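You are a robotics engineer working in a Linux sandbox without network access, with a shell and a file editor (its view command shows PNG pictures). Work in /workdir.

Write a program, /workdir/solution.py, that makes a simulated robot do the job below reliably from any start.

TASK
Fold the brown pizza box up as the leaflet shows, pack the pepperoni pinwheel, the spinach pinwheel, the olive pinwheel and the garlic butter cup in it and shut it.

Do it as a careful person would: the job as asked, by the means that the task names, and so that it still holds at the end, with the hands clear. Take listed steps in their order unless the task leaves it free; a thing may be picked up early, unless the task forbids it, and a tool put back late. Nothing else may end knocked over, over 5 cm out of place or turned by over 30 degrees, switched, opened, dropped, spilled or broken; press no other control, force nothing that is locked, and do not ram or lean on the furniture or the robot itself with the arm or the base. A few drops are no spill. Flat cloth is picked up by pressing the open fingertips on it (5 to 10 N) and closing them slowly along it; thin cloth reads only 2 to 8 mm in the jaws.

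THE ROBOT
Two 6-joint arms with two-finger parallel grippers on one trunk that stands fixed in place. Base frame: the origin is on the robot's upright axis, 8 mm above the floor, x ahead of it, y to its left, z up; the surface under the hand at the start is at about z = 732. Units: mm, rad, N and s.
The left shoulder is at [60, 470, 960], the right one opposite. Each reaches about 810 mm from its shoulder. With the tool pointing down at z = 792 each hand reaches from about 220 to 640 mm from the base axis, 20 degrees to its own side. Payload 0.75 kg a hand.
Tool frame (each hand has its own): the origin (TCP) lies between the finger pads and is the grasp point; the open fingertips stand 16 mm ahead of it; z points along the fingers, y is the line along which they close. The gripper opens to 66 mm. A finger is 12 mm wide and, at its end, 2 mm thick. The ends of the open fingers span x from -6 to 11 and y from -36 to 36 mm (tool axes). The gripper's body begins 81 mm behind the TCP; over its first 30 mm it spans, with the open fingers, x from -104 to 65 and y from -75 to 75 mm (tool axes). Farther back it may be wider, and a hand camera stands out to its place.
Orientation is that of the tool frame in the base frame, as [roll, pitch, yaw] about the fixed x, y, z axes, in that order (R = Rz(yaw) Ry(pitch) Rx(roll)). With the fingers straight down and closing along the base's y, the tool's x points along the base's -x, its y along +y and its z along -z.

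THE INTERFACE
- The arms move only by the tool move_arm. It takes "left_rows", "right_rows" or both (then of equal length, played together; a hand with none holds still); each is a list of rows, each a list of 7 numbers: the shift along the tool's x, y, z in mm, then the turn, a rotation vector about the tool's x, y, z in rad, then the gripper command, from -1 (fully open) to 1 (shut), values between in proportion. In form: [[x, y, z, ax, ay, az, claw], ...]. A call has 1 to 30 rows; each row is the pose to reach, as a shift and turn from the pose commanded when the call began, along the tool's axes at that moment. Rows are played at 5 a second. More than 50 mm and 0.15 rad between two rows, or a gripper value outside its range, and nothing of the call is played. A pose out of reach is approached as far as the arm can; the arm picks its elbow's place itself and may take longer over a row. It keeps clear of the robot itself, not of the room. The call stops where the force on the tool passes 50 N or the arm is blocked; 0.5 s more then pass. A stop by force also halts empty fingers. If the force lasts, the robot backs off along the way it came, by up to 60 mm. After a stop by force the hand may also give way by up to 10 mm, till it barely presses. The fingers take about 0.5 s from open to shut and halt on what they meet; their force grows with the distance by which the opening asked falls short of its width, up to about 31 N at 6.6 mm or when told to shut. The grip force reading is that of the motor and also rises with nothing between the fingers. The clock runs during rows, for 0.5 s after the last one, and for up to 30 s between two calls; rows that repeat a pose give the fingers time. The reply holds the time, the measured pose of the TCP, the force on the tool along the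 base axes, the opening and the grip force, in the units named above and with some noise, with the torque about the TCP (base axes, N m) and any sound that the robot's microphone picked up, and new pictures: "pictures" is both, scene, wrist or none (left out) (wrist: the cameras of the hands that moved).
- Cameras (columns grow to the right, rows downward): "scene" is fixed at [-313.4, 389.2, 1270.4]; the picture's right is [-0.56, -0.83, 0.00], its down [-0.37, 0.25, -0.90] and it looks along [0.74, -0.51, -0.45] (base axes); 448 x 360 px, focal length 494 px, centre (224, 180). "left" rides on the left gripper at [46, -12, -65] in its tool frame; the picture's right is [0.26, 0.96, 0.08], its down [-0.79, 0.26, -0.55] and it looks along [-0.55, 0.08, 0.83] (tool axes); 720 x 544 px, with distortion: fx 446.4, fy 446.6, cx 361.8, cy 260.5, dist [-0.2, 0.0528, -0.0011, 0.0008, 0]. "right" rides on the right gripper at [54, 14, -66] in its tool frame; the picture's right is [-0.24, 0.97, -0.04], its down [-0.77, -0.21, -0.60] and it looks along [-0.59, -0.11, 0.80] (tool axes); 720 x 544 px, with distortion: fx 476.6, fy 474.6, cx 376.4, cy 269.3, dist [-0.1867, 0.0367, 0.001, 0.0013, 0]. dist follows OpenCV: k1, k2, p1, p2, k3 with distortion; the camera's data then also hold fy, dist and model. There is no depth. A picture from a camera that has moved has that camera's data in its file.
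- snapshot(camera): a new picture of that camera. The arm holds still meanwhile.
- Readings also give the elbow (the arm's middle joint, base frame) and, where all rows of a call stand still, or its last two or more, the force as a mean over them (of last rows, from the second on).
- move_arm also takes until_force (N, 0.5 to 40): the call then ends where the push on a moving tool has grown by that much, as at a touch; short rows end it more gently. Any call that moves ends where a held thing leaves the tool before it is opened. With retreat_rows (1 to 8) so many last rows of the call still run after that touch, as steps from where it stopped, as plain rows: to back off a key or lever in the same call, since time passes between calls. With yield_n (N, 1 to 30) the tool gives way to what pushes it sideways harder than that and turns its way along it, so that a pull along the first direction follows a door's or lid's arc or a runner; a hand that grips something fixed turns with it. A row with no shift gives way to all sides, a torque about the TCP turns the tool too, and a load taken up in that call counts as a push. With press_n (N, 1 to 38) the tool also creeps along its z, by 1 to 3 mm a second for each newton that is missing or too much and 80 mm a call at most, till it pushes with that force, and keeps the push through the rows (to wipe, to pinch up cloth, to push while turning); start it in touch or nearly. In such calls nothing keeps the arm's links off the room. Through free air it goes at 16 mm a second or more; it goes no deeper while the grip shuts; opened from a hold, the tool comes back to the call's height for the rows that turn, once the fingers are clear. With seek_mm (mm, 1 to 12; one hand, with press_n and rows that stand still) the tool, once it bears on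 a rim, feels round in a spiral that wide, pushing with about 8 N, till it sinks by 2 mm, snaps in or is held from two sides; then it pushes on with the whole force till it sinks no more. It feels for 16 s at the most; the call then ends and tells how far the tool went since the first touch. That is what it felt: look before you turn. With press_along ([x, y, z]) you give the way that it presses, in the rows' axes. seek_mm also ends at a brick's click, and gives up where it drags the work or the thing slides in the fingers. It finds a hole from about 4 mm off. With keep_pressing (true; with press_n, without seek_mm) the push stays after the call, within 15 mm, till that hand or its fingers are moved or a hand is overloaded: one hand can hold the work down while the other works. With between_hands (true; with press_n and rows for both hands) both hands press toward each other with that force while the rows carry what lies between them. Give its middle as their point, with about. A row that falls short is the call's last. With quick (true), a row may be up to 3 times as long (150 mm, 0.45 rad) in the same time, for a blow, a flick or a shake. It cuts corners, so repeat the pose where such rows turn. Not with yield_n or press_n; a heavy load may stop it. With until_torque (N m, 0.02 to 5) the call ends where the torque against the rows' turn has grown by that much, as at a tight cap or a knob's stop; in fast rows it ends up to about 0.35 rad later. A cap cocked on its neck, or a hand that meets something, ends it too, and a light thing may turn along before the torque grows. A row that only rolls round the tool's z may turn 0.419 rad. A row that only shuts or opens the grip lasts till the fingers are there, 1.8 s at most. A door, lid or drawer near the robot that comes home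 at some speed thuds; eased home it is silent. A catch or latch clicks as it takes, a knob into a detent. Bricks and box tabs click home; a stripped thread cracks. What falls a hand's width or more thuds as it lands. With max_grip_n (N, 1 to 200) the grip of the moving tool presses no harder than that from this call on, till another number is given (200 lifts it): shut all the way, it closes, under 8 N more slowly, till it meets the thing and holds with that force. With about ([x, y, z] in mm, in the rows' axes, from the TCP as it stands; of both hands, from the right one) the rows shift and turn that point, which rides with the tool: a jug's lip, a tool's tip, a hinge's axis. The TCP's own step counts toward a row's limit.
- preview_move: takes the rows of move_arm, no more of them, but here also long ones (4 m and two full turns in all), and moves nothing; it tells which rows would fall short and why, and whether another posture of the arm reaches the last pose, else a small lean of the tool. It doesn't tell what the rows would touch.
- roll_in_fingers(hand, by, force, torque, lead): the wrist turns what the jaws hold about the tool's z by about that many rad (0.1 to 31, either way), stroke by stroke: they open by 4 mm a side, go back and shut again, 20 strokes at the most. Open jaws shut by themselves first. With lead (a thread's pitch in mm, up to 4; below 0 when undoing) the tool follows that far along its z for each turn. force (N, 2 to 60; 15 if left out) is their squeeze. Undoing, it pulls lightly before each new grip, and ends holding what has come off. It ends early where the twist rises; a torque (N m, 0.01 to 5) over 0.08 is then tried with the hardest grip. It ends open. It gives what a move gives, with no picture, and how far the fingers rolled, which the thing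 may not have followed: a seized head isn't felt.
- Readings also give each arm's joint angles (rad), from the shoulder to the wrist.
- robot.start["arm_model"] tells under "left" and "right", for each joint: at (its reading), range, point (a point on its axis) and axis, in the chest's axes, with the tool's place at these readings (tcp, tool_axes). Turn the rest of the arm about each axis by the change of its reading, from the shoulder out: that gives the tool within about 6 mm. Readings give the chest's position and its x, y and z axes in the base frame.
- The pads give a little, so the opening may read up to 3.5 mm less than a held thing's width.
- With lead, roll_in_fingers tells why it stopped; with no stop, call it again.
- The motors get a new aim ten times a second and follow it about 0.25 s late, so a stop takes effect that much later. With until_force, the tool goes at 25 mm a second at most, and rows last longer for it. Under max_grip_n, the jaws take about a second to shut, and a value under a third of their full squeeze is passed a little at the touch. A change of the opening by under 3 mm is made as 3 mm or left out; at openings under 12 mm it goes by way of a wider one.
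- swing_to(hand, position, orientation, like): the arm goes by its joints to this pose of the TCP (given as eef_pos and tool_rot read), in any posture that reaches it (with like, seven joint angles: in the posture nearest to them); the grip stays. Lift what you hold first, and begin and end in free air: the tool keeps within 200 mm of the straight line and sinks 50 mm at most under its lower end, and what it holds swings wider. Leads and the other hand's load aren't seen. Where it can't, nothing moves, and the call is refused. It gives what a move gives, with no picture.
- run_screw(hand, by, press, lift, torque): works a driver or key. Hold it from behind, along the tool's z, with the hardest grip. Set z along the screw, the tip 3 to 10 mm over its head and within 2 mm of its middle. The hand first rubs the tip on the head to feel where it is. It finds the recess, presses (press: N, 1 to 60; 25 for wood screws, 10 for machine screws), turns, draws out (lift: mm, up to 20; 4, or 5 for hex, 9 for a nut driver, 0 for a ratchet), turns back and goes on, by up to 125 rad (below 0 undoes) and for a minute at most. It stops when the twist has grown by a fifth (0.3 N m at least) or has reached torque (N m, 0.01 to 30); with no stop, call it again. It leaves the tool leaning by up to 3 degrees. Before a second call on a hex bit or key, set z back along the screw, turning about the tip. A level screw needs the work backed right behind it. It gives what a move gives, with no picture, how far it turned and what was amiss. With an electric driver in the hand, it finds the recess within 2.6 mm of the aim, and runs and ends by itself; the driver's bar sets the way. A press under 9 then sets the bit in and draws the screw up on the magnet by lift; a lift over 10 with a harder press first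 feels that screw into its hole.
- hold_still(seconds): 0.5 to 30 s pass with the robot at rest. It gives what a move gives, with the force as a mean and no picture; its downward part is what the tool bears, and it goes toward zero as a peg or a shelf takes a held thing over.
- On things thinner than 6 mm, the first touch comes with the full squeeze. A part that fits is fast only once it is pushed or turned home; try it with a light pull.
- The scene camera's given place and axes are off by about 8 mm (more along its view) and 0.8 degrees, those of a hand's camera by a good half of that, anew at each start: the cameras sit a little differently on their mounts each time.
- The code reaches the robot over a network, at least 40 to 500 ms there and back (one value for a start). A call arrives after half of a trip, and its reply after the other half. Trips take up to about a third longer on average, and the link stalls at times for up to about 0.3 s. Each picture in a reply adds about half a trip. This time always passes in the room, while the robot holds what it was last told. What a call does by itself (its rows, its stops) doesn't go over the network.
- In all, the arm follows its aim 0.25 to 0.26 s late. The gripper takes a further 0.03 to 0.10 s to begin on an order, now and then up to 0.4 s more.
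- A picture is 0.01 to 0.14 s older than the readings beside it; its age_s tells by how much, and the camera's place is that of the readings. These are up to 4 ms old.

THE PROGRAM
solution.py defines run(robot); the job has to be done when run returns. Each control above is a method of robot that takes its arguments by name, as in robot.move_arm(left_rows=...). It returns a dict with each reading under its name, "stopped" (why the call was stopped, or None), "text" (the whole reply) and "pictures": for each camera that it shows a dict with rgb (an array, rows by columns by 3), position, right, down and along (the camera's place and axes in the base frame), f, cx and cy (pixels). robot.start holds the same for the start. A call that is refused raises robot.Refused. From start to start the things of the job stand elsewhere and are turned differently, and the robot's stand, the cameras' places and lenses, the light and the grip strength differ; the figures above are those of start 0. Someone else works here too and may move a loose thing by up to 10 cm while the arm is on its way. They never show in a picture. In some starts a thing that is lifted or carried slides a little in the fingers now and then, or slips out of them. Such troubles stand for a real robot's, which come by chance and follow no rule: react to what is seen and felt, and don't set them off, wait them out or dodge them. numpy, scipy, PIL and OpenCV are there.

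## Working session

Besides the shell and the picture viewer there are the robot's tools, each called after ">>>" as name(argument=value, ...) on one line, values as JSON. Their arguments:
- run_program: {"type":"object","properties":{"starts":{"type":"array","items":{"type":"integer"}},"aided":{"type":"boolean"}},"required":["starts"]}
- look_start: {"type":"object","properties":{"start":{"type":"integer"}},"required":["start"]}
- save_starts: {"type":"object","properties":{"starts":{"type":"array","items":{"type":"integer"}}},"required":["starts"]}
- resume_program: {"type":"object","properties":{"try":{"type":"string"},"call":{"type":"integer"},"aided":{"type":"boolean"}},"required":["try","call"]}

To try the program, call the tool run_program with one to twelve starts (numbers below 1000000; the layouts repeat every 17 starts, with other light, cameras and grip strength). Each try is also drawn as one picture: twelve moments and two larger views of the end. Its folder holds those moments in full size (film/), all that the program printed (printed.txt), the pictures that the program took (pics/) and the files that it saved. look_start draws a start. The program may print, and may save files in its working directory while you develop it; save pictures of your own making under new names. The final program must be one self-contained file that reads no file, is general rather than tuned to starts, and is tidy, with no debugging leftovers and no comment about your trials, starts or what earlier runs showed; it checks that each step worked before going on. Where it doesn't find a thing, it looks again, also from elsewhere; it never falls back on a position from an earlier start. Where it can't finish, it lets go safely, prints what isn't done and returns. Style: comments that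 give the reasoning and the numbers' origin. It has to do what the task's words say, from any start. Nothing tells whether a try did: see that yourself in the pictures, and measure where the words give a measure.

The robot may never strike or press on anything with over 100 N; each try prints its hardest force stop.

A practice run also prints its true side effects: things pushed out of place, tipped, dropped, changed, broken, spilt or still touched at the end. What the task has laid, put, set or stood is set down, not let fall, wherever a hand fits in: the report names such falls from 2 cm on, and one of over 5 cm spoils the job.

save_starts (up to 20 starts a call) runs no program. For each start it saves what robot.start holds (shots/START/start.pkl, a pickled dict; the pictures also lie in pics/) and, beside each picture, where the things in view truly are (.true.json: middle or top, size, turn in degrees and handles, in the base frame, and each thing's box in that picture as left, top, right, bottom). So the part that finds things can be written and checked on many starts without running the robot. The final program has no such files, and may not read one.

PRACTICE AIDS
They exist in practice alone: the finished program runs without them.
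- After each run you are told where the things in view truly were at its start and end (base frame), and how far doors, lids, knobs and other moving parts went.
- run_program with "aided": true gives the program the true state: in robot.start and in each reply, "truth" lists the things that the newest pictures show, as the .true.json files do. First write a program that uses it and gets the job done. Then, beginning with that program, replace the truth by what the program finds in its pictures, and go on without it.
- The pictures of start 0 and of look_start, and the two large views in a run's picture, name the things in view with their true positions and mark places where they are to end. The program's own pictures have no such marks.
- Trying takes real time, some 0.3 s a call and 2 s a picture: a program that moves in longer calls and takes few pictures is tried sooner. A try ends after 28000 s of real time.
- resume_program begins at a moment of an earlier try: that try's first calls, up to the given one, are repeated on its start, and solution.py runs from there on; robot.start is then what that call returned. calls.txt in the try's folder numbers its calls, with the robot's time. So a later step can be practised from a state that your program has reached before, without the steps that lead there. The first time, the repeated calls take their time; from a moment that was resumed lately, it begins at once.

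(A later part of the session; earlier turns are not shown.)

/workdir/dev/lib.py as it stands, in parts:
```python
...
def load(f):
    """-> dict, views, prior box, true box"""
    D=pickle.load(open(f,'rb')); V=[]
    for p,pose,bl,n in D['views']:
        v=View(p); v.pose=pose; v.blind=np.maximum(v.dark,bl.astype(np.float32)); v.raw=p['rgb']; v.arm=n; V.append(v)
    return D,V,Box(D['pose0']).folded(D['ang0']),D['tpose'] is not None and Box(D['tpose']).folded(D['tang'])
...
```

```bash
cd /workdir && cat src/30_cam.py src/50_see.py src/60_food.py
```

```text
# --------------------------------------------------------------------------- cameras

BUSY = 0.05


def sample(image, pixels, outside=0):
    if not pixels.size:
        return np.zeros(pixels.shape[:-1] + image.shape[2:])
    return cv2.remap(image, np.asarray(pixels, np.float32).reshape(len(pixels), -1, 2), None, cv2.INTER_LINEAR,
                     borderValue=outside).reshape(pixels.shape[:-1] + image.shape[2:])


def peak(profiles):
    """For each row of odd length: the place of its maximum from the middle, to a fraction, and its height."""
    rows, index = np.arange(len(profiles)), profiles[:, 1:-1].argmax(1) + 1
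    before, top, after = (profiles[rows, index + k] for k in (-1, 0, 1))
    fraction = np.clip(0.5 * (before - after) / (before - 2 * top + after - 1e-9), -1, 1)
    return index + fraction - profiles.shape[1] // 2, top


def reported_pose(picture):
    axes = np.column_stack([picture["right"], picture["down"], picture["along"]])
    return frame(rot(rotvec(axes)), picture["position"])


class View:
    """One picture with its lens and the camera's pose."""

    def __init__(self, picture):
        self.rgb = cv2.GaussianBlur(picture["rgb"].astype(np.float32), (0, 0), 0.8)
        self.focal = vec(picture["f"], picture.get("fy", picture["f"]))
        self.centre = vec(picture["cx"], picture["cy"])
        self.dist = np.array(picture.get("dist", np.zeros(5)), float)
        self.pose = reported_pose(picture)
        logs = np.log(self.rgb + 8)
        self.warmth = logs[..., 0] - logs[..., 2]
        self.redness = logs[..., 0] - 0.75 * logs[..., 1] - 0.25 * logs[..., 2]
        self.light = logs.mean(2)
        self.busy = cv2.GaussianBlur(np.hypot(*np.gradient(self.light)), (0, 0), 2)
        # The robot is dark and grey; what it hides tells nothing. Thin dark lines are shadows.
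        dark = (self.rgb.max(2) < np.where(self.warmth < 0.25, 70, 45)).astype(np.float32)
        self.dark = cv2.dilate(cv2.erode(dark, np.ones((9, 9))), np.ones((15, 15)))
        self.blind = self.dark.copy()

    def project(self, points, pose=None):
        local = apply(inverse(self.pose if pose is None else pose), points)
        x, y = (local[..., k] / np.maximum(local[..., 2], 1) for k in (0, 1))
        k1, k2, p1, p2 = self.dist[:4]
        r2 = np.minimum(x * x + y * y, 2.5)  # the lens model holds no farther out
        gain = 1 + k1 * r2 + k2 * r2 * r2
        bent = np.stack([x * gain + 2 * p1 * x * y + p2 * (r2 + 2 * x * x),
                         y * gain + 2 * p2 * x * y + p1 * (r2 + 2 * y * y)], -1)
        return np.clip(bent * self.focal + self.centre, -5000, 5000)

    def at(self, image, points):
        """A picture's values where points show in it; NaN where they do not."""
        pixels = self.project(points)
        return np.where(sample(self.blind, pixels, 1) > 0, np.nan, sample(image, pixels))

    def across(self, points, tangents, pose=None):
        """The pixels of points on edges, and the unit normals of those edges in the picture."""
        pixels = self.project(points, pose)
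        along = unit(self.project(points + 0.2 * tangents, pose) - pixels)
        return pixels, np.column_stack([along[:, 1], -along[:, 0]])


def finger_outline(side, gap):
    """Points and tangents on the three edges that outline a fingertip for its camera (tool frame).

    The corners and slopes were fitted to pictures of the fingers from many camera mounts.
    """
    near, far = vec(8, gap / 2 + 0.15, 16.2), vec(-2, gap / 2 + 0.15, 16.2)
    edges = ((far + 36 * vec(-0.34, 0.09, -1), far, 14), (far, near, 8),
             (near + 2 * Y, near + 2 * Y + 30 * vec(0.22, 0.41, -1), 14))
    points = np.vstack([a + (b - a) * np.linspace(0.1, 0.9, count)[:, None] for a, b, count in edges])
    tangents = np.vstack([np.tile(unit(b - a), (count, 1)) for a, b, count in edges])
    return points * (1, side, 1), tangents * (1, side, 1) * side


def finger_hull(side, gap, step=10):
    """The four corners of a finger's cross-section, every so many mm from its tip (tool frame)."""
    return np.array([(x, side * (gap / 2 + y), TIP[2] - back) for back in range(0, 61, step)
                     for x in (-2 - 0.34 * back - 0.5 * max(0, back - 40), 8 + 0.22 * back)
                     for y in (0.09 * back, 2 + 0.41 * back)])


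class HandCamera:
    """A hand's camera and how it sits on the tool."""

    def __init__(self, rig, arm):
        self.rig, self.arm = rig, arm
        self.reported_mount = inverse(arm.read_pose(arm.q)) @ reported_pose(rig.reply["pictures"][arm.name])
        self.mount = self.reported_mount

    def view(self, picture):
        view = View(picture)
        view.camera, view.gap = self, self.arm.gap
        view.q = self.arm._solve(view.pose @ inverse(self.reported_mount), self.arm.q, limited=False)[0]
        self.place(view)
        return view

    def place(self, view):
        """Gives a view the true pose of its camera and masks the fingers in it."""
        view.pose = self.arm.pose(view.q) @ self.mount
        view.blind[:] = 0
        for side in (1, -1):
            corners = view.project(finger_hull(side, view.gap), self.mount).astype(np.int32)
            for first in range(0, len(corners) - 4, 4):
                cv2.fillConvexPoly(view.blind, cv2.convexHull(corners[first:first + 8]), 1)
        view.blind = np.maximum(cv2.dilate(view.blind, np.ones((11, 11))), view.dark)

    def look(self):
        return self.view(self.rig.robot.snapshot(camera=self.arm.name)["pictures"][self.arm.name])

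    def vantage(self, target, roll=0, short=200, height=480):
        """The tool pose that looks at a point with the wrist so many mm short of it and above it."""
        shoulder = self.arm.points[0] * LEVEL
        out = (target - shoulder) * LEVEL
        wrist = shoulder + unit(out) * np.clip(min(norm(out), 640) - short, 230, 520) + (target[2] + height) * Z
        wrist[0] = min(wrist[0], 470)  # short of the leaflet
        eye = wrist
        for _ in range(6):
            along = unit(target - eye)
            axes = pointing(along, (shoulder - wrist) * LEVEL - 300 * Z) @ pointing(self.mount[:3, 2], X).T
            axes = turn(along, roll) @ axes
            pose = frame(axes, wrist + WRIST_TO_TOOL * axes[:, 2])
            eye = apply(pose, self.mount[:3, 3])
        return pose

    def finger_edges(self, view):
        """Where the fingertips' outlines are in a picture: points, their pixels and the edges' normals."""
        found = []
        for side in (1, -1):
            points, tangents = finger_outline(side, view.gap)
            pixels, normals = view.across(points, tangents, self.mount)
            # The reported mount is off by up to 10 mm, which is 50 px at the fingertips.
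            moved = pixels + np.mgrid[-56:57:2, -56:57:2].reshape(2, -1).T[:, None]
            contrast = sample(view.light, moved + 4 * normals) - sample(view.light, moved - 4 * normals)
            pixels = moved[np.clip(contrast, -0.5, 0.5).sum(1).argmax()]
            profiles = sample(view.rgb.max(2), pixels[:, None] + normals[:, None] * np.arange(-12, 13)[:, None])
            offset, height = peak(profiles[:, 2:] - profiles[:, :-2])
            clear = height > 15
            found.append((points[clear], (pixels + normals * offset[:, None])[clear], normals[clear]))
        return [np.vstack(part) for part in zip(*found)]


# --------------------------------------------------------------------------- seeing the box

CLEAR_STEP = 0.125  # card is about 0.19 redder than the table; this much counts as a clear edge


class Outline:
    """The edges that a view should show of some panels, if the box were as given.

    Most are seen against the table. Others are cut edges that stand before more card; these
    have no step in colour, but their corrugation shows as a dashed line.
    """

    def __init__(self, view, box, names=PANELS):
        eye, parts = view.pose[:3, 3], []
        for name in names:
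            panel, pose = PANELS[name], box.panel(name)
            out = unit(np.cross(np.cross(Z, panel.rim_normals), panel.rim - apply(inverse(pose), eye)))
            out *= np.where(dot(out, panel.rim_normals) < 0, -1, 1)[:, None]
            local = panel.rim + HALF_CARD * np.sign(out[:, 2:]) * Z  # the face whose edge shows farther out
            parts.append(([name] * len(local), local, apply(pose, local), apply(pose, panel.rim),
                          out @ pose[:3, :3].T, panel.rim_is_cut))
        name, local, points, middles, out, cut = (np.concatenate(part) for part in zip(*parts))
        own, beside, beyond = box.depth(eye, np.stack([middles, points + 0.1 * out, points + 5 * out])) - norm(middles - eye)
        free = np.isinf(beside) & np.isinf(beyond)
        self.view, self.names, self.local, self.points, self.out = view, name[free], local[free], points[free], out[free]
        self.dashed = middles[cut & ~free & (own > -5) & (beside > 8) & (middles[:, 2] > box.pose[2, 3] + 8)]

    def steps(self, width, moves=np.eye(4), every=1):
        """For each point, from -1 to 1, how clearly card ends within so many mm; NaN where it is not in sight."""
        inside, outside = (apply_all(moves, (self.points + side * width * self.out)[::every]) for side in (-1, 1))
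        step = self.view.at(self.view.redness, inside) - self.view.at(self.view.redness, outside)
        return np.clip(step / CLEAR_STEP, -1, 1)

    def support(self):
        """For each point in sight, from 0 to 1, how well the picture bears it out."""
        steps = np.mean([self.steps(width) for width in (1.5, 3, 5)], 0)
        values = np.r_[steps, self.view.at(self.view.busy, self.dashed) / BUSY]
        return np.clip(values[np.isfinite(values)], 0, 1)

    def measure(self, reach):
        """Which points have an edge within so many pixels, where that is, and its normal."""
        pixels = self.view.project(self.points)
        normals = unit(self.view.project(self.points + 0.2 * self.out) - pixels)
        tangents = np.cross(self.out, unit(self.points - self.view.pose[:3, 3]))
        across = self.view.across(self.points, tangents)[1]
        normals = across * np.sign(dot(across, normals))[:, None]
        line = pixels[:, None] + normals[:, None] * np.arange(-reach - 1.0, reach + 2)[:, None]
        redness, blind = sample(self.view.redness, line), sample(self.view.blind, line, 1) > 0
        offset, height = peak((redness[:, :-2] - redness[:, 2:]) * ~(blind[:, :-2] | blind[:, 2:]))
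        found = (height > CLEAR_STEP / 5) & ~blind[:, reach - 2:reach + 5].any(1)
        return found, (pixels + normals * offset[:, None])[found], normals[found]


def apply_all(poses, points):
    return points @ np.swapaxes(poses[..., :3, :3], -1, -2) + poses[..., None, :3, 3]


def search(views, box, reach, spin, names=PANELS):
    """Slides the box by up to (x, y) mm and turns it by up to so many degrees, to where its outline fits best."""
    span = vec(*np.broadcast_to(reach, 2), spin)
    for step in (16, 6, 2):
        if span[0] < step:
            continue
        outlines = [Outline(view, box, names) for view in views]
        steps = vec(step, step, step / 4)  # a degree moves the blank's ends by about 4 mm
        counts = np.ceil(span / steps)
        grid = np.stack(np.meshgrid(*(np.arange(-n, n + 1) for n in counts)), -1).reshape(-1, 3)
        scores = -0.6 * norm(grid / counts)  # what no edge tells stays as it was
        for first in range(0, len(grid), 2000):
            moves = np.array([box.slid(*by).pose for by in grid[first:first + 2000] * steps]) @ inverse(box.pose)
            for outline in outlines:
                scores[first:first + 2000] += np.nansum(outline.steps(0.8 * step, moves, 1 + step // 6) - 0.3, 1)
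        box, span = box.slid(*grid[scores.argmax()] * steps), 1.2 * steps
    return box


def scan(views, box, choices):
    """The box with some creases at those of the given angles that the views bear out best."""
    names = set(hanging_on(choices)) | {PANELS[name].parent for name in choices}
    trials = (box.folded(dict(zip(choices, angles))) for angles in itertools.product(*choices.values()))
    return max(trials, key=lambda trial: sum((Outline(view, trial, names).support() - 0.35).sum() for view in views))


def refine(views, box, doubt):
    """Fits the box's place, which is in doubt by so many mm, and its folded creases to the edges."""
    creases = [name for name, angle in box.angles.items() if abs(angle) > 1 and angle != LOCKED]
    spread = np.r_[doubt, doubt, doubt / 3, [4] * len(creases)]

    def changed(x):
        return box.slid(*x[:3]).folded({name: box.angles[name] + by for name, by in zip(creases, x[3:])})

    def misses(x):
        trial, parts = changed(x), [3 * x / spread]
        poses = {name: trial.panel(name) for name in PANELS}
        for outline, (found, pixels, normals) in edges:
            points = apply_all(np.array([poses[name] for name in outline.names[found]]), outline.local[found, None])
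            parts.append(dot(outline.view.project(points[:, 0]) - pixels, normals))
        return np.concatenate(parts)

    x = np.zeros(len(spread))
    for reach in (14, 6):
        outlines = [Outline(view, changed(x)) for view in views]
        edges = [(outline, outline.measure(reach)) for outline in outlines if len(outline.points)]
        edges = [edge for edge in edges if edge[1][0].any()]
        x = least_squares(misses, x, loss="soft_l1", f_scale=reach / 6, max_nfev=10).x
    return changed(x)


def borne_out(views, box, names=PANELS, points=30):
    """Whether enough of these panels' edges are in sight, and most of them where they should be."""
    support = np.concatenate([Outline(view, box, names).support() for view in views])
    return len(support) >= points and support.mean() > 0.6


def fit_box(views, box, creases, reach):
    """The box as the views show it, or None. It may be off by `reach` mm, and these creases anywhere in their ranges."""
    if not views:
        return None
    box = search(views, box, reach, reach / 5, [name for name in PANELS if name not in hanging_on(creases)])
    parents = {name: np.arange(*creases[name], 9.0) for name in creases if set(hanging_on([name])[1:]) & set(creases)}
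    for name in creases.keys() - parents.keys():
        box = scan(views, box, {**parents, name: np.arange(*creases[name], 3.0)})
        if parents:
            box = scan(views, box, {each: box.angles[each] + np.arange(-6, 7, 2) for each in [*parents, name]})
    box = refine(views, box, min(reach, 10))
    if borne_out(views, box) and all(borne_out(views, box, hanging_on([name]), 10) for name in creases):
        return box
    return None


def calibrate(cameras, surveys):
    """Fits the joints' offsets, the cameras' mounts and the table's height to views of the flat blank.

    Each survey is a box and the views of it while it lay there; the boxes are put right too.
    The fingertips in the pictures tie each camera to its hand.
    """
    # How far off these are as a rule: six joints in mrad, the mount in mm and mrad, then the height and places.
    spread = np.r_[np.tile([8, 6, 6, 25, 25, 25, 3.5, 3.5, 3.5, 6, 6, 6], 2), [50] * (1 + 3 * len(surveys))]
    guesses = [box.pose for box, _ in surveys]
    sightings = [(box, view, view.camera.finger_edges(view)) for box, views in surveys for view in views]

    def adopt(x):
        for camera, own in zip(cameras, x[:24].reshape(2, 12)):
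            camera.arm.offsets, camera.mount = own[:6] / 1000, camera.reported_mount @ nudge(own[6:])
        for (box, _), guess, by in zip(surveys, guesses, x[25:].reshape(-1, 3)):
            box.pose = Box(shift(x[24] * Z) @ guess).slid(*by).pose
        for _, view, _ in sightings:
            view.pose = view.camera.arm.pose(view.q) @ view.camera.mount

    def misses(x):
        adopt(x)
        parts = [2 * scale * x / spread]
        for (box, view, fingers), (outline, (found, pixels, normals)) in zip(sightings, edges):
            parts.append(dot(view.project(apply(box.pose, outline.local[found])) - pixels, normals))
            parts.append(0.3 * dot(view.project(fingers[0], view.camera.mount) - fingers[1], fingers[2]))
        return np.concatenate(parts)

    # At first the views disagree by some centimetres, so each finds the blank by itself.
    outlines = [Outline(view, search([view], box, 64, 8)) for box, view, _ in sightings]
    x = np.zeros(len(spread))
    for reach, scale in ((24, 8), (16, 3), (8, 1.5), (5, 0.7)):
        edges = [(outline, outline.measure(reach)) for outline in outlines]
        x = least_squares(misses, x, loss="soft_l1", f_scale=scale, max_nfev=12).x
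        adopt(x)
        for _, view, _ in sightings:
            view.camera.place(view)
        outlines = [Outline(view, box) for box, view, _ in sightings]


# --------------------------------------------------------------------------- seeing the food

# The pinwheels and the cup are 47 to 56 mm across and 19 to 23 mm high, with a rounded edge.
FOOD_RADIUS, FOOD_TOP = 28, 18


def compass(count):
    angles = np.arange(count) * 360 / count
    return np.column_stack([cos(angles), sin(angles), 0 * angles])


def roundness(view, feet):
    """How much like a warm, patterned, round thing each place on the table looks; NaN where out of sight."""
    outward, tops = compass(12), feet[:, None] + FOOD_TOP * Z
    # On the side toward the camera the outline is the thing's foot, elsewhere its top.
    beyond = tops + 33 * outward
    beyond[..., 2] -= FOOD_TOP * (dot(outward, beyond - view.pose[:3, 3]) < 0)
    crust = np.max([view.at(view.warmth, tops + radius * outward) for radius in (15, 18.5, 22)], 0)
    steps = np.clip((crust - view.at(view.warmth, beyond)) / 0.4, -1, 1)
    pattern = np.clip(view.at(view.busy, tops + 8 * outward) / BUSY, 0, 1)
    seen = np.isfinite(steps + pattern)
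    step, pattern = (np.where(seen, values, 0).sum(1) / np.maximum(seen.sum(1), 1) for values in (steps, pattern))
    return np.where(seen.sum(1) >= 9, step * (0.5 + 0.5 * pattern), np.nan)


def fit_round(view, foot):
    """Fits a circle to the far edge of a piece's top: its foot, its radius, and the share of the edge on it."""
    outward, radii = compass(48), np.arange(11, 39, 0.5)
    radius, share = 0, 0
    for _ in range(2):
        top = foot + FOOD_TOP * Z
        warmth = view.at(view.warmth, top + outward[:, None] * radii[:, None])
        # The spiral has edges too, but beyond the true edge nothing is warm again.
        beyond = np.fmax.accumulate(warmth[:, :4:-1], 1)[:, ::-1]
        offset, height = peak(np.nan_to_num(warmth[:, :-5] - beyond))
        usable = (dot(outward, top + 30 * outward - view.pose[:3, 3]) > -0.3 * norm((top - view.pose[:3, 3])[:2])) & np.isfinite(warmth[:, 20:42]).all(1)
        if usable.sum() < 14:
            return foot, 0, 0
        reach, rays = (radii.mean() + offset / 2)[usable], outward[usable, :2]
        fit = least_squares(lambda x: np.r_[norm(rays * reach[:, None] - x[:2]) - x[2], 0.2 * (x[2] - 24)], [0, 0, 24],
                            loss="cauchy", f_scale=0.8)
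        foot, radius = foot + (*fit.x[:2], 0), fit.x[2]
        share = np.mean((np.abs(fit.fun[:-1]) < 1) & (height[usable] > 0.15))
    return foot, radius, share


def find_food(views, box):
    """The feet of the pieces that the views show, on the table or on the box."""
    feet = np.mgrid[190:720:5, -330:560:5].reshape(2, -1).T
    feet = np.column_stack([feet, np.full(len(feet), box.pose[2, 3] - HALF_CARD)])
    feet[PANELS["floor"].outside_by(apply(inverse(box.pose), feet)) < 0, 2] += 2 * HALF_CARD
    looks = np.array([roundness(view, feet) for view in views])
    scores, found = np.nansum(looks, 0) / np.maximum(np.isfinite(looks).sum(0), 1), []
    for _ in range(16):
        best = scores.argmax()
        if scores[best] < 0.35:
            break
        # The drawings on the leaflet are brown too, but not round.
        fits = [(*fit_round(view, feet[best]), view) for view, look in zip(views, looks[:, best]) if look > 0.3]
        fits = [(foot, view) for foot, radius, share, view in fits if share > 0.65 and 18 < radius < 31]
        if fits:
            # From most nearly above, the piece's height matters least.
            foot = max(fits, key=lambda fit: unit(fit[1].pose[:3, 3] - fit[0])[2])[0]
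            if all(norm(foot - other) > 35 for other in found):
                found.append(foot)
        scores[norm(feet - feet[best]) < (40 if fits else 15)] = 0
    return found
```

```bash
cd /workdir && cat mk mock && ls dev && cat dev/mock.py dev/ed.py; cat dev/dev.py 2>/dev/null | head -150
```

```text
#!/usr/bin/env python3
"""./mk step,from-to,... [run_prefix after_step] [-n] : builds the dev solution.py (optionally for resume_program); -n = no retries"""
import sys,glob,pickle,base64,ast,os,re
os.chdir('/workdir'); nr='-n' in sys.argv; A=[a for a in sys.argv if a!='-n']
src=''.join(open(f).read() for f in sorted(glob.glob('src/*.py'))+['dev/dbg.py','dev/dev.py','dev/exp.py'])
K=re.search(r"KEYS='(.*?)'",src)[1].split(); steps=[]
for a in A[1].split(','): steps+=K if a=='all' else K[K.index(a.split('-')[0]):K.index(a.split('-')[1])+1] if '-' in a else [a]
base,state=0,None
if len(A)>2:
    state=[]
    for r,k in zip(A[2::2],A[3::2]):
        d=glob.glob('runs/'+r.replace('_','*'))[0]; b,st=pickle.load(open(f'{d}/after_{k}.pkl','rb')); print('resume',d,b)
        t=float(re.search(r' (\d+)s\] DONE '+k+r'\b',open(d+'/printed.txt').read())[1]); state.append((t,b,k,base64.b64encode(pickle.dumps(st))))
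src+=f"\nBASE={base}\nSTATE={state!r}\nSTEPS={steps}\nNORETRY={nr}\n"
ast.parse(src); open('solution.py','w').write(src)
#!/usr/bin/env python3
"""Runs the built solution.py's STEPS on a kinematic mock; prints reach failures and least clearances per play()."""
import sys,pickle,inspect
exec(open('/workdir/solution.py').read())
from scipy.spatial import cKDTree
class MR:
    mock=1; n=0; Refused=KeyError; start=pickle.load(open('/workdir/shots/7/start.pkl','rb'))
    def say(s,t): pass
    def hold_still(s,**k): return s.start
    def snapshot(s,**k): return s.start
def cloud(gap):
    B=(((-33,33),(-75,75),(-110,-81)),((42,65),(-25,25),(-82,-58)),((-104,-55),(-22,22),(-135,-93)),((-30,30),(-25,25),(-230,-110)))
    P=[(x,y,z) for b in B for x in np.linspace(*b[0],6) for y in np.linspace(*b[1],11) for z in np.linspace(*b[2],7)]
    F=[(x,s*(gap/2+y),16.2-k) for s in(1,-1) for k in np.linspace(0,95,20) for x in np.linspace(max(-30,-2-.34*k-.5*max(0,k-40)),min(22,8+.22*k),4) for y in (min(5,.09*k),min(24,2+.38*k))]
    return np.array(P),np.array(F)
class M(Dev):
    def let_go(s): raise
    def survey_blank(s,h): return Job.survey_blank(s,h)
    def find_piece(s,*a): pass
    def search_food(s,*a): return s.food or [vec(x,y,s.table) for x,y in FOOD]
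    def prise_up(s,arm,name,*a): super().prise_up(arm,name,*a); s.box.angles[name]=48 if name=='front' else 5 if name=='back' else 20
    def mplay(s,*ways,**k):
        n=max(len(w.steps) for w in ways); m=dict(hands=999,bench=999,table=999,box=999,leaf=999,elbow=9,wrist=9,roll=0); touch=set()
        for i in range(n):
            for w in ways: st=w.steps[min(i,len(w.steps)-1)]; a=w.arm; a.q=a.aim=st[:6]; a.opening=st[6]; a.gap=max(st[6],50*(inspect.stack(0)[1].function=='carry')); a.push=st[7:]
            C=[]
            for a in (s.left,s.right):
                P,F=(apply(a.pose(),c) for c in cloud(a.gap)); J=a._chain(a.q)[1]; fore=np.vstack([np.linspace(J[2],J[4],12)+d*22 for d in np.r_[np.eye(3),-np.eye(3)]]); P=np.vstack([P,fore]); A=np.vstack([P,F]); C.append(A)
                m['bench']=min(m['bench'],np.maximum(A[:,0]-175,A[:,2]-850).min()); m['table']=min(m['table'],P[:,2].min()-s.table)
                m['leaf']=min(m['leaf'],np.maximum((515+2*s.outward+.72*(A[:,2]-s.table)-A[:,0])*.8,A[:,1]-0).min())
                if any(w.arm is a for w in ways): m['elbow']=min(m['elbow'],a.q[2]); m['wrist']=min(m['wrist'],a.q[4]); m['roll']=max(m['roll'],abs(a.q[5]),abs(a.q[3]))
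                for nm,pn in PANELS.items():
                    l=apply(inverse(s.box.panel(nm)),F)
                    if nm!='floor' and np.hypot(np.maximum(pn.outside_by(l),0),l[:,2]).min()<6: touch.add(a.name[0]+':'+AB.get(nm,nm))
                    l=apply(inverse(s.box.panel(nm)),P); m['box']=min(m['box'],np.hypot(np.maximum(pn.outside_by(l),0),l[:,2]).min())
            m['hands']=min(m['hands'],cKDTree(C[0]).query(C[1])[0].min())
        lim=dict(hands=28,bench=10,table=25,box=12,leaf=5,elbow=.42,wrist=.25); bad={k:round(float(v),2) for k,v in m.items() if (v>2.85 if k=='roll' else v<lim[k])}
        s.rows+=n+4; s.rig.reply=dict(s.rig.reply,clock=s.rig.reply['clock']+99); s.rig.heard+='click'*(k.get('max_grip_n')==9)
        if bad or touch and '-t' in sys.argv: print('  ',*[f'{f.function}:{f.lineno}' for f in inspect.stack(0)[1:3]],bad or '',*sorted(touch))
fit_box=lambda v,b,*a:b; calibrate=lambda *a:0; borne_out=lambda *a,**k:True; HandCamera.look=lambda s:type('V',(),dict(camera=s))
FOOD=[(299,-93),(568,-145),(553,-27),(377,-7)]
j=M(MR()); j.play=j.rig.play=j.mplay; j.rig.wait=lambda *a,**k:0; j.rows=0; S=dict(zip(KEYS,j.steps())); j.surveys=[(0,[])]
if STATE:
    j.restore(pickle.loads(base64.b64decode(STATE[0][3])))
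    for a in j.cameras: a.q=a.aim; a.gap=a.opening
else:
    j.box=Box(frame(turn(Z,1),(431,-347,735))); j.outward=float(sys.argv[1]) if sys.argv[1:2] and sys.argv[1][0]!='-' else 0
for st in STEPS:
    if st=='begin': continue
    print(st)
    try: S[st][1]() if st in S else globals()[st](j)
    except Failed as e: print('  FAILED',e,[(f.name,f.lineno) for f in traceback.extract_tb(sys.exc_info()[2])[1:-1]]); break
print('seconds',j.rows/5)
a1.py
a2.py
a3.py
a4.py
a5.py
a6.py
a7.py
base0.py
cal_tmp.py
cam0.py
dbg.py
dev.py
e1.py
e2.py
e3.py
e4.py
e5.py
ed.py
exp.py
fit0.py
kin.py
lib.py
mosaic.py
r1.py
s5.py
stat1.py
survey_exp.py
t_fit.py
t_food.py
t_init.py
t_track.py
t_z.py
top.py
def sub(f,a,b,n=1):
    import glob; f=glob.glob(f'/workdir/src/{f}*')[0] if f[0].isdigit() else '/workdir/'+f
    s=open(f).read(); assert s.count(a)==n or n==0 and a in s,(f,a,s.count(a)); open(f,'w').write(s.replace(a,b))
def between(f,a,b,new):
    import glob; f=glob.glob(f'/workdir/src/{f}*')[0]; s=open(f).read(); i=s.index(a); j=s.index(b,i+1); open(f,'w').write(s[:i]+new+s[j:])
import os,sys,traceback,base64,inspect,time
KEYS='begin clear centre fside nside fears bears front roll back fwing nwing flap open pack shut'.split()
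def who(k=2,n=2): return '<'.join(f'{f.function}:{f.lineno}' for f in inspect.stack(0)[k:k+n])
_fit_box,_find_food=fit_box,find_food
def dump(views,**k):
    s=J; pickle.dump(dict(views=[(v.pic,v.pose,v.blind>0,v.camera.arm.name) for v in views],tpose=s.spy.tb and s.E@s.spy.tb.pose,tang=s.spy.tb and s.spy.tb.angles,seen=s.spy.tb and s.spy.tb.seen,T=s.spy.T,E=s.E,**k),open(f'w{s.spy.n+BASE:04d}_{k["tag"]}.pkl','wb'))
def fit_box(views,box,creases,reach):
    b=_fit_box(views,box,creases,reach); s=J; t=s.spy.tb
    dump(views,tag='box',pose0=box.pose,ang0=box.angles,creases=creases,reach=reach)
    if b is None: s.spy.say(f'L FAIL {who(3)}'); return b
    sup=np.concatenate([Outline(v,b).support() for v in views]); o=f'L {who(3,1)} n{len(sup)} {sup.mean():.2f}'
    if t:
        d=inverse(s.E@t.pose)@b.pose; o+=f' e{np.r_[d[:2,3],np.degrees(rotvec(d[:3,:3])[2])]}'
        o+=''.join(f' {AB.get(k,k)}:{a:.0f}/{t.angles[k]:.0f}' for k,a in b.angles.items() if k in creases or k in t.seen and abs(a-t.angles[k])>4)
        print(f'[{s.spy.n+BASE}]',o)
    else: print(f'[{s.spy.n+BASE}]',o,b.pose[:2,3].round(),''.join(f' {AB.get(k,k)}:{b.angles[k]:.0f}' for k in creases))
    return b
def find_food(views,box):
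    F=_find_food(views,box); s=J; dump(views[-3:],tag='food',pose0=box.pose,ang0=box.angles)
    T={k[:3]:apply(s.E,t['centre']) for k,t in s.spy.T.items() if 'pinw' in k or 'cup' in k}
    print(f'[{s.spy.n+BASE}] FOOD {len(views)}v',*[f'{f[:2].round()}'+(lambda k:f'{k}{(f-T[k])[:2]}' if k else '')(min(T,key=lambda k:norm(T[k]-f),default=None)) for f in F]); return F
_view=HandCamera.view
def view(self,pic): v=_view(self,pic); v.pic=pic; return v
HandCamera.view=view
class Dev(Job):
    """Logging and checkpoints."""
    def __init__(s,robot):
        global J; J=s
        s.spy=robot if type(robot).__name__=='MR' else Spy(robot)
        if not all(h in s.spy.start['pictures'] for h in HANDS):
            s.spy.start=dict(s.spy.start,pictures={h:s.spy.snapshot(camera=h)['pictures'][h] for h in HANDS})
        super().__init__(s.spy); s.E=np.eye(4); s.play=s.lplay
    def lplay(s,*ways,**k):
        try: s.rig.play(*ways,**k)
        finally:
            F=inverse(s.box.pose)
            s.spy.say(f'P {who(2,1)} '+' '.join(f"{a.name[0]}{apply(F@a.pose(),TIP).round()} d{apply(F@a.pose(),TIP)-apply(F@a.pose(a.aim),TIP)} F{np.array(s.rig.reply[a.name+'_force']).round()} g{a.gap:.0f}/{s.rig.reply[a.name+'_grasp_force']:.1f}" for a in (w.arm for w in ways)))
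    def survey_blank(s,h):
        ok=super().survey_blank(h)
        if s.spy.tb: s.E=s.box.pose@inverse(s.spy.tb.pose)
        print('SURVEY',ok,s.box.pose[:3,3],s.spy.tb and (s.box.pose-s.spy.tb.pose)[:3,3],*[a.offsets*1000 for a in s.arms]); return ok
    def let_go(s):
        e=sys.exc_info(); print('TROUBLE',s.spy.n+BASE,e[1],[(f.name,f.lineno) for f in traceback.extract_tb(e[2])][:5])
        if NORETRY: raise RuntimeError
        super().let_go()
    def state(s): return dict(cal={a.name:(a.offsets,inverse(c.reported_mount)@c.mount,a.command,a.aim,a.heading,0,a.push,a.opening) for a,c in s.cameras.items()},box=(s.box.pose,s.box.angles),other={k:getattr(s,k) for k in ('E','food','outward')})
    def restore(s,st):
        for a,c in s.cameras.items(): a.offsets,m,a.command,a.aim,a.heading,a.trim,a.push,a.opening=st['cal'][a.name]; c.mount=c.reported_mount@m
        s.box=Box(st['box'][0]).folded(st['box'][1]); s.__dict__.update(st['other'])
        if s.box.angles['inner']>75: s.box.angles.update({k:90 for k in PANELS if k.endswith(("side","front ear","front","top","inner"))})
def run(robot):
    try:
        global BASE,STEPS
        if STATE: _,BASE,k,state=min(STATE,key=lambda s:abs(s[0]-robot.start['clock'])); STEPS=[s for s in STEPS if s not in KEYS or k not in KEYS or KEYS.index(s)>KEYS.index(k)]
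        j=Dev(robot); S=dict(zip(KEYS,j.steps()))
        if STATE: j.restore(pickle.loads(base64.b64decode(state)))
        for st in STEPS:
            print('STEP',st,'call',j.spy.n+BASE)
            if st in S: j.attempt(*S[st][1:])
            else: globals()[st](j)
            j.spy.snapshot(camera='scene'); j.rig.wait(.5); j.spy.say('DONE '+st)
            pickle.dump((j.spy.n+BASE,j.state()),open(f'after_{st}.pkl','wb'))
        j.spy.say('END')
    except Exception: print('CRASH',traceback.format_exc()[-1500:])
    print(' '*3500)cat: dev/mock.py: No such file or directory
```

```bash
cd /workdir && python3 - <<'E'
import json,glob
import numpy as np
for i in range(17):
    T={}
    for f in glob.glob(f'shots/{i}/pics/*.true.json')+glob.glob(f'shots/{i+102}/pics/*.true.json'):
        d=json.load(open(f))
        if i==0 and not T: print(str(d)[:1200])
        L=d if isinstance(d,list) else d.get('things',d)
        for t in L: T[t['name']]=t
    print(i,' '.join(f"{k[:9]}{np.round(t.get('centre',t.get('middle',[0,0]))[:2]).astype(int)}" for k,t in sorted(T.items()) if any(w in k for w in('pinw','cup','leaf')) or k=='brown pizza box'))
E
cat dev/dbg.py | head -60; cat lg
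```

```text
{'time_s': 0.0, 'things': [{'name': 'brown pizza box', 'centre': [339.0, -142.0, 733.0], 'size': [183.0, 193.0, 3.0], 'yaw': 172.0, 'tilt': 0, 'foot_top_z': [732.0, 735.0], 'box': [185, 203, 297, 261]}, {'name': 'pepperoni pinwheel', 'centre': [563.0, 156.0, 742.0], 'size': [52.0, 52.0, 20.0], 'yaw': 90.0, 'tilt': 0, 'foot_top_z': [732.0, 751.0], 'box': [49, 215, 76, 234]}, {'name': 'brown pizza box inside', 'top': [338.0, -144.0, 735.0], 'size': [156.0, 156.0], 'yaw': 172.0}, {'name': 'garlic butter cup', 'centre': [390.0, 123.0, 743.0], 'size': [56.0, 56.0, 23.0], 'yaw': -80.0, 'tilt': 0, 'foot_top_z': [732.0, 754.0], 'box': [96, 246, 128, 273]}, {'name': 'brown pizza box left side', 'centre': [455.0, -158.0, 733.0], 'moves': 'turns', 'axis': [-0.14, -0.99, 0.0], 'pivot': [429.0, -155.0, 733.0], 'now': 0.0, 'shut_open': [90.0, 0.0], 'box': [177, 194, 264, 222]}, {'name': 'brown pizza box left front ear', 'centre': [472.0, -37.0, 733.0], 'handles': [[465.0, -13.0, 733.0]], 'moves': 'turns', 'axis': [0.99, -0.14, 0.0], 'pivot': [468.0, -66.0, 733.0], 'now': -0.0, 'shut_open': [90.0, 0.0], 'box': [153, 212, 186, 229]}, {'name': 'brown pizza box front wall', 'centre': [356.0, -21.0, 
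0 brown piz[ 339 -142] garlic bu[390 123] pepperoni[563 156] pizza box[ 743 -100]
1 brown piz[ 345 -270] garlic bu[283  -8] olive pin[411  -7] pepperoni[613 -96] spinach p[459 129]
2 brown piz[ 401 -199] garlic bu[300 163] olive pin[521 147] pepperoni[393  88] spinach p[531  28]
3 brown piz[ 360 -194] garlic bu[286  87] olive pin[447  56] pepperoni[554 -16] pizza box[ 648 -302] spinach p[535  82]
4 brown piz[ 421 -136] garlic bu[454 173] olive pin[643 177] pepperoni[293  83] spinach p[373 191]
5 brown piz[326 -90] garlic bu[529  31] olive pin[535 -58] pepperoni[278 136] spinach p[554 134]
6 brown piz[ 312 -145] garlic bu[427 187] olive pin[530  86] pepperoni[297 173] spinach p[305  87]
7 brown piz[ 450 -235] garlic bu[331  94] olive pin[624 138] pepperoni[432 153] spinach p[550 144]
8 brown piz[ 376 -156] garlic bu[421  72] olive pin[587 186] pepperoni[294  85] spinach p[510 116]
9 brown piz[ 334 -162] garlic bu[543 130] olive pin[370  91] pepperoni[374 196] spinach p[471 130]
10 brown piz[ 384 -146] garlic bu[566  50] olive pin[523 200] pepperoni[394 124] spinach p[289 244]
11 brown piz[ 292 -163] garlic bu[242 131] olive pin[384 157] pepperoni[449 191] pizza box[ 611 -264] spinach p[525  41]
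12 brown piz[ 317 -238] garlic bu[500  40] olive pin[354 138] pepperoni[260 156] pizza box[ 693 -206] spinach p[506 -52]
13 brown piz[ 363 -160] garlic bu[587  10] olive pin[508 143] pepperoni[622  97] spinach p[399 116]
14 brown piz[ 431 -347] garlic bu[299 -93] olive pin[ 568 -145] pepperoni[553 -27] pizza box[ 677 -409] spinach p[377  -7]
15 brown piz[ 348 -289] garlic bu[325 100] olive pin[469 -36] pepperoni[554  45] pizza box[ 734 -409] spinach p[430  63]
16 brown piz[ 320 -168] garlic bu[423 157] olive pin[441  13] pepperoni[511 148] pizza box[ 616 -277] spinach p[319  66]
import pickle, zlib
np.set_printoptions(precision=1, suppress=True, linewidth=200)
TN={'left side':'far side','right side':'near side','left front ear':'far front ear','right front ear':'near front ear','left back ear':'far back ear','right back ear':'near back ear','front wall':'front','wall top':'top','inner wall':'inner','back wall':'back','lid':'lid','left lid wing':'far wing','right lid wing':'near wing','lid flap':'flap'}
AB={'far side':'fS','near side':'nS','far front ear':'fFE','near front ear':'nFE','far back ear':'fBE','near back ear':'nBE','far wing':'fW','near wing':'nW'}
def true_box(truth, prev=None):
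    T={t['name']:t for t in truth}; ang=dict(prev.angles) if prev else dict.fromkeys(PANELS,0.)
    for a,b in TN.items():
        if 'brown pizza box '+a in T: ang[b]=T['brown pizza box '+a]['now']
    if 'brown pizza box' in T:
        b=T['brown pizza box']; pose=frame(turn(Z,b['yaw']-180),b['centre']); tilt=b['tilt']
    else: pose=prev.pose if prev else np.eye(4); tilt=-1
    if tilt==0:
        b0=Box(np.eye(4),ang); P=[np.zeros(3)]; Q=[b['centre']]
        for a,n in TN.items():
            t=T.get('brown pizza box '+a)
            if t and PANELS[n].parent=='floor': P.append(PANELS[n].point); Q.append(t['pivot'])
            elif t and n in('top','inner','lid','flap') and abs(ang['front' if n in('top','inner') else 'back'])<1: P.append(apply(b0.panel(n),PANELS[n].point)); Q.append(t['pivot'])
        r=least_squares(lambda x:np.r_[(apply(pose@nudge(np.r_[x[:3],0,0,x[3]]),P)-Q).ravel(),x[3]*.06],np.zeros(4)).x; pose=pose@nudge(np.r_[r[:3],0,0,r[3]])
    B=Box(pose,ang); B.tilt=tilt; B.seen=[b for a,b in TN.items() if 'brown pizza box '+a in T]
    return B
class Spy:
    """Wraps the robot: logs every reply, keeps the truth."""
    def __init__(s, robot):
        s.r=robot; s.start=robot.start; s.Refused=robot.Refused; s.n=0; s.log=[]; s.tb=None; s.T={}; s.last=robot.start; s.note('start',{},robot.start); s.n=0
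    def note(s,name,kw,o):
        s.n+=1
        if o.get('truth'): s.tb=true_box(o['truth'],s.tb); s.truth=o['truth']; s.T.update({t['name']:t for t in s.truth})
        if 'clock' in o: s.last=o
        odd=[l for l in o['text'].split('\n') if not l.startswith(('left_','right_','chest','clock','left joints','right joints','taken','pictures','stops so far'))]
        if odd: print('   #',s.n+BASE,odd)
    def __getattr__(s,name):
        def f(**kw):
            o=getattr(s.r,name)(**kw); s.note(name,kw,o); return o
        return f
    def say(s,tag=''):
        b=s.tb
        if b is None: print(f'[{s.n+BASE} {s.last["clock"]:.0f}s] {tag}'); return
        print(f'[{s.n+BASE} {s.last["clock"]:.0f}s] {tag} |',*b.pose[:3,3].round().astype(int),'yaw %.0f'%np.degrees(rotvec(b.pose[:3,:3])[2]),f'tilt {b.tilt}' if b.tilt else '',' '.join(f'{AB.get(k,k)}{"=" if k in b.seen else "?"}{v:.0f}' for k,v in b.angles.items() if abs(v)>.7))
#!/bin/bash
# ./lg run_start 'from regex' ['to regex'] [width] : compact log part
cat runs/${1/_/*}/printed.txt | awk "/$2/,/${3:-ZZZZ}/" | grep -v "view_from\|look_from_above\|^ *$" | sed 's/  */ /g; s/\[ /[/g; s/\. / /g; s/\.\]/]/g; s/ \]/]/g' | python3 -c "
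import sys,re
last={}
for l in sys.stdin:
    l=l.rstrip()
    if ' | ' in l:
        a,b=l.split(' | ',1); m=re.match(r'(.*?yaw \S+(?: tilt \S+)?)(.*)',b); o=[]
        if m:
            if last.get('p')!=m[1]: o.append(m[1]); last['p']=m[1]
            for k,s,v in re.findall(r'(\w+)([=?])(-?\d+)',m[2]):
                if s=='=' and last.get(k)!=v: o.append(k+s+v); last[k]=v
        l=a+(' | '+' '.join(o) if o else '')
    print(l[:${4:-200}])
"
```

```bash
cd /workdir && for d in runs/053*; do echo == $d; grep -E '^(TROUBLE|CRASH|STEP)|^   #|Error|Failed' $d/printed.txt | cut -c1-260 | awk '/^STEP/{s=$0;next}{if(s)print s; s=""; print}' | head -14; done
```

```text
== runs/053_start120
STEP clear call 30
TROUBLE 114 a piece does not stay in the hand [('attempt', 1613), ('clear_table', 1557), ('bring', 1551)]
TROUBLE 184 a piece does not stay in the hand [('attempt', 1613), ('clear_table', 1557), ('bring', 1551)]
CRASH Traceback (most recent call last):
    raise Failed("a piece does not stay in the hand")
<run_path>.Failed: a piece does not stay in the hand
== runs/053_start121
STEP fears call 201
   # 206 ['stopped in row 19 (right hand): the force on the tool passed its limit at 50 N (the readings are from after the stop); the commanded pose is now the measured one']
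TROUBLE 206 stopped in row 19 (right hand): the force on the tool passed its limit at 50 N (the readings are from after the stop); the commanded pose is now the measured one [('attempt', 1613), ('<lambda>', 1597), ('fold_ears', 1204), ('move_box', 1071), ('sli
   # 222 ['stopped in row 16 (right hand): the force on the tool passed its limit at 54 N (the readings are from after the stop); the commanded pose is now the measured one']
TROUBLE 222 stopped in row 16 (right hand): the force on the tool passed its limit at 54 N (the readings are from after the stop); the commanded pose is now the measured one [('attempt', 1613), ('<lambda>', 1597), ('fold_ears', 1204), ('move_box', 1071), ('sli
   # 238 ['stopped in row 14 (right hand): the force on the tool passed its limit at 54 N (the readings are from after the stop); the commanded pose is now the measured one']
CRASH Traceback (most recent call last):
    raise Failed(stop or "a pose was out of reach")
<run_path>.Failed: stopped in row 14 (right hand): the force on the tool passed its limit at 54 N (the readings are from after the stop); the commanded pose is now the measured one
== runs/053_start122
STEP clear call 31
TROUBLE 111 a piece does not stay in the hand [('attempt', 1613), ('clear_table', 1557), ('bring', 1551)]
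TROUBLE 178 a piece does not stay in the hand [('attempt', 1613), ('clear_table', 1557), ('bring', 1551)]
CRASH Traceback (most recent call last):
    raise Failed("a piece does not stay in the hand")
<run_path>.Failed: a piece does not stay in the hand
== runs/053_start123
STEP nside call 154
   # 160 ['stopped in row 12 (left hand): the force on the tool passed its limit at 60 N (the readings are from after the stop); the commanded pose is now the measured one']
TROUBLE 160 stopped in row 12 (left hand): the force on the tool passed its limit at 60 N (the readings are from after the stop); the commanded pose is now the measured one [('attempt', 1613), ('<lambda>', 1596), ('raise_side', 1182), ('move_box', 1071), ('sli
   # 177 ['stopped in row 12 (left hand): the force on the tool passed its limit at 50 N (the readings are from after the stop); the commanded pose is now the measured one']
TROUBLE 177 stopped in row 12 (left hand): the force on the tool passed its limit at 50 N (the readings are from after the stop); the commanded pose is now the measured one [('attempt', 1613), ('<lambda>', 1596), ('raise_side', 1182), ('move_box', 1071), ('sli
   # 194 ['stopped in row 12 (left hand): the force on the tool passed its limit at 61 N (the readings are from after the stop); the commanded pose is now the measured one']
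CRASH Traceback (most recent call last):
    raise Failed(stop or "a pose was out of reach")
<run_path>.Failed: stopped in row 12 (left hand): the force on the tool passed its limit at 61 N (the readings are from after the stop); the commanded pose is now the measured one
== runs/053_start126
STEP roll call 320
   # 340 ['stopped in row 8 (left hand): the held thing left the tool; the commanded pose is now the measured one']
TROUBLE 368 the tabs do not click into their slots [('attempt', 1613), ('roll_over', 1266), ('lock_tabs', 1293)]
CRASH Traceback (most recent call last):
    raise Failed("the tabs do not click into their slots")
<run_path>.Failed: the tabs do not click into their slots
    raise Failed("the box cannot be made out")
<run_path>.Failed: the box cannot be made out
== runs/053_start131
STEP centre call 89
   # 108 ['stopped in row 6 (left hand): the force on the tool passed its limit at 54 N (the readings are from after the stop); the commanded pose is now the measured one']
TROUBLE 108 stopped in row 6 (left hand): the force on the tool passed its limit at 54 N (the readings are from after the stop); the commanded pose is now the measured one [('attempt', 1613), ('centre_blank', 1580), ('move_box', 1071), ('slide', 1053), ('lplay
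   # 124 ['stopped in row 10 (left hand): the force on the tool passed its limit at 62 N (the readings are from after the stop); the commanded pose is now the measured one']
TROUBLE 124 stopped in row 10 (left hand): the force on the tool passed its limit at 62 N (the readings are from after the stop); the commanded pose is now the measured one [('attempt', 1613), ('centre_blank', 1580), ('move_box', 1071), ('slide', 1053), ('lpla
   # 140 ['stopped in row 8 (left hand): the force on the tool passed its limit at 56 N (the readings are from after the stop); the commanded pose is now the measured one']
CRASH Traceback (most recent call last):
    raise Failed(stop or "a pose was out of reach")
<run_path>.Failed: stopped in row 8 (left hand): the force on the tool passed its limit at 56 N (the readings are from after the stop); the commanded pose is now the measured one
== runs/053_start132
STEP clear call 31
TROUBLE 52 a piece lies where neither hand can take it [('attempt', 1613), ('clear_table', 1557), ('bring', 1540)]
TROUBLE 69 a piece lies where neither hand can take it [('attempt', 1613), ('clear_table', 1557), ('bring', 1540)]
CRASH Traceback (most recent call last):
    raise Failed("a piece lies where neither hand can take it")
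<run_path>.Failed: a piece lies where neither hand can take it
== runs/053_start133
STEP roll call 318
   # 343 ['heard: click, click']
```

```bash
cd /workdir && for r in 121 123 131; do echo == $r; ./lg 053_$r 'STEP centre' 'ZZZ' 230 | grep -B3 -A1 'TROUBLE' | head -24; done
```

```text
== 121
[205 454s] P slide:1041 l[14 183 14] d[-0.6 -0.8 -1.6] F[-1 1 7] g65/0.0 r[15 -350 3] d[0.4 -1.5 0.3] F[1 -1 14] g66/0.0
 # 206 ['stopped in row 19 (right hand): the force on the tool passed its limit at 50 N (the readings are from after the stop); the commanded pose is now the measured one']
[206 459s] P slide:1053 l[-15 162 15] d[22.1 27.6 -0.2] F[-6 2 1] g66/0.2 r[18 -351 4] d[-37.9 17.7 0.7] F[-0 1 7] g66/0.1 | 397 5 734 yaw -7
TROUBLE 206 stopped in row 19 (right hand): the force on the tool passed its limit at 50 N (the readings are from after the stop); the commanded pose is now the measured one [('attempt', 1613), ('<lambda>', 1597), ('fold_ears', 12
[209 461s] P let_go:924 l[-16 162 16] d[-1 -0.2 0.7] F[3 -2 -4] g66/0.0 r[17 -354 4] d[-0 -2 -0.1] F[-3 -1 4] g66/0.0 | 397 5 733 yaw -7
--
[221 497s] P slide:1041 l[13 186 14] d[-1.5 2.3 -1.6] F[-5 4 8] g65/0.1 r[16 -348 3] d[0.6 -0.2 0.3] F[-1 -0 14] g66/0.2
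 # 222 ['stopped in row 16 (right hand): the force on the tool passed its limit at 54 N (the readings are from after the stop); the commanded pose is now the measured one']
[222 501s] P slide:1053 l[-1 166 15] d[10.5 14.8 -0.7] F[-5 3 2] g66/0.9 r[16 -348 3] d[-36.7 9 0.2] F[-2 0 10] g66/0.1 | 388 -3 733 yaw -5
TROUBLE 222 stopped in row 16 (right hand): the force on the tool passed its limit at 54 N (the readings are from after the stop); the commanded pose is now the measured one [('attempt', 1613), ('<lambda>', 1597), ('fold_ears', 12
[225 504s] P let_go:924 l[-2 166 14] d[-0.1 -0.8 0.6] F[6 -2 -4] g66/0.4 r[15 -348 3] d[-0.2 -0.1 0.1] F[-2 0 5] g66/0.1 | 388 -2 733 yaw -5
== 123
[159 381s] P slide:1041 l[14 185 15] d[-1.5 1.5 -0.3] F[-3 2 15] g65/0.0 r[13 -350 -1] d[-2 -1.6 -4] F[1 -1 8] g66/0.0
 # 160 ['stopped in row 12 (left hand): the force on the tool passed its limit at 60 N (the readings are from after the stop); the commanded pose is now the measured one']
[160 384s] P slide:1053 l[15 184 15] d[-78.9 108.8 -0.3] F[0 4 8] g66/0.1 r[9 -339 1] d[13.5 88.2 -2] F[-5 -3 2] g66/0.1 | 371 116 745 yaw 2
TROUBLE 160 stopped in row 12 (left hand): the force on the tool passed its limit at 60 N (the readings are from after the stop); the commanded pose is now the measured one [('attempt', 1613), ('<lambda>', 1596), ('raise_side', 11
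[163 388s] P let_go:924 l[15 184 15] d[0.1 -0.3 0.3] F[-4 3 7] g66/0.1 r[9 -338 2] d[0.2 0.2 1] F[5 4 -3] g66/0.0
--
[176 426s] P slide:1041 l[16 185 15] d[0.6 1.8 -0.2] F[0 0 12] g65/0.1 r[13 -349 -1] d[-2.2 -0.6 -3.8] F[2 2 6] g66/0.1
 # 177 ['stopped in row 12 (left hand): the force on the tool passed its limit at 50 N (the readings are from after the stop); the commanded pose is now the measured one']
[177 430s] P slide:1053 l[19 178 15] d[-74.2 107.7 -0.2] F[2 -3 -1] g66/0.0 r[10 -341 1] d[10.2 91.6 -2.2] F[-4 -4 0] g66/0.0 | 370 118 745 yaw 2
TROUBLE 177 stopped in row 12 (left hand): the force on the tool passed its limit at 50 N (the readings are from after the stop); the commanded pose is now the measured one [('attempt', 1613), ('<lambda>', 1596), ('raise_side', 11
[180 433s] P let_go:924 l[19 178 15] d[0.2 -0.4 0.2] F[-5 2 6] g66/0.0 r[9 -341 2] d[0.6 0 1.2] F[5 4 -3] g66/0.2
== 131
[107 256s] P slide:1041 l[13 185 13] d[-1.6 1.2 -2.3] F[-5 3 7] g66/0.0 r[13 -348 0] d[-2.3 -0 -2.5] F[3 0 3] g66/0.0
 # 108 ['stopped in row 6 (left hand): the force on the tool passed its limit at 54 N (the readings are from after the stop); the commanded pose is now the measured one']
[108 258s] P slide:1053 l[14 184 13] d[-116.9 -133.6 -2.5] F[-4 5 10] g66/0.1 r[12 -339 -0] d[-30.4 -152.6 -3.2] F[1 1 1] g66/0.0 | 313 -51 732 yaw 10
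TROUBLE 108 stopped in row 6 (left hand): the force on the tool passed its limit at 54 N (the readings are from after the stop); the commanded pose is now the measured one [('attempt', 1613), ('centre_blank', 1580), ('move_box', 1
[111 261s] P let_go:924 l[14 184 13] d[0 -0.3 0.2] F[-3 2 3] g66/0.1 r[10 -339 -1] d[-1.2 -0 -1] F[-6 -1 2] g66/0.1
--
[123 297s] P slide:1041 l[13 184 13] d[-1.6 0.4 -2] F[-6 9 18] g66/0.0 r[13 -348 0] d[-2.1 -0.1 -3] F[2 0 2] g66/0.0
 # 124 ['stopped in row 10 (left hand): the force on the tool passed its limit at 62 N (the readings are from after the stop); the commanded pose is now the measured one']
[124 299s] P slide:1053 l[15 183 13] d[-116.2 -132.2 -2.3] F[-3 5 9] g66/0.0 r[10 -332 -1] d[-34.4 -142.6 -4.2] F[-4 0 10] g66/0.0 | 311 -41 732 yaw 10
TROUBLE 124 stopped in row 10 (left hand): the force on the tool passed its limit at 62 N (the readings are from after the stop); the commanded pose is now the measured one [('attempt', 1613), ('centre_blank', 1580), ('move_box', 
[127 302s] P let_go:924 l[15 183 13] d[0 -0.2 0.1] F[-3 2 8] g66/0.1 r[10 -332 -1] d[-0.3 0.1 0.1] F[-5 -2 4] g66/0.1 | 310 -41 732 yaw 10
```

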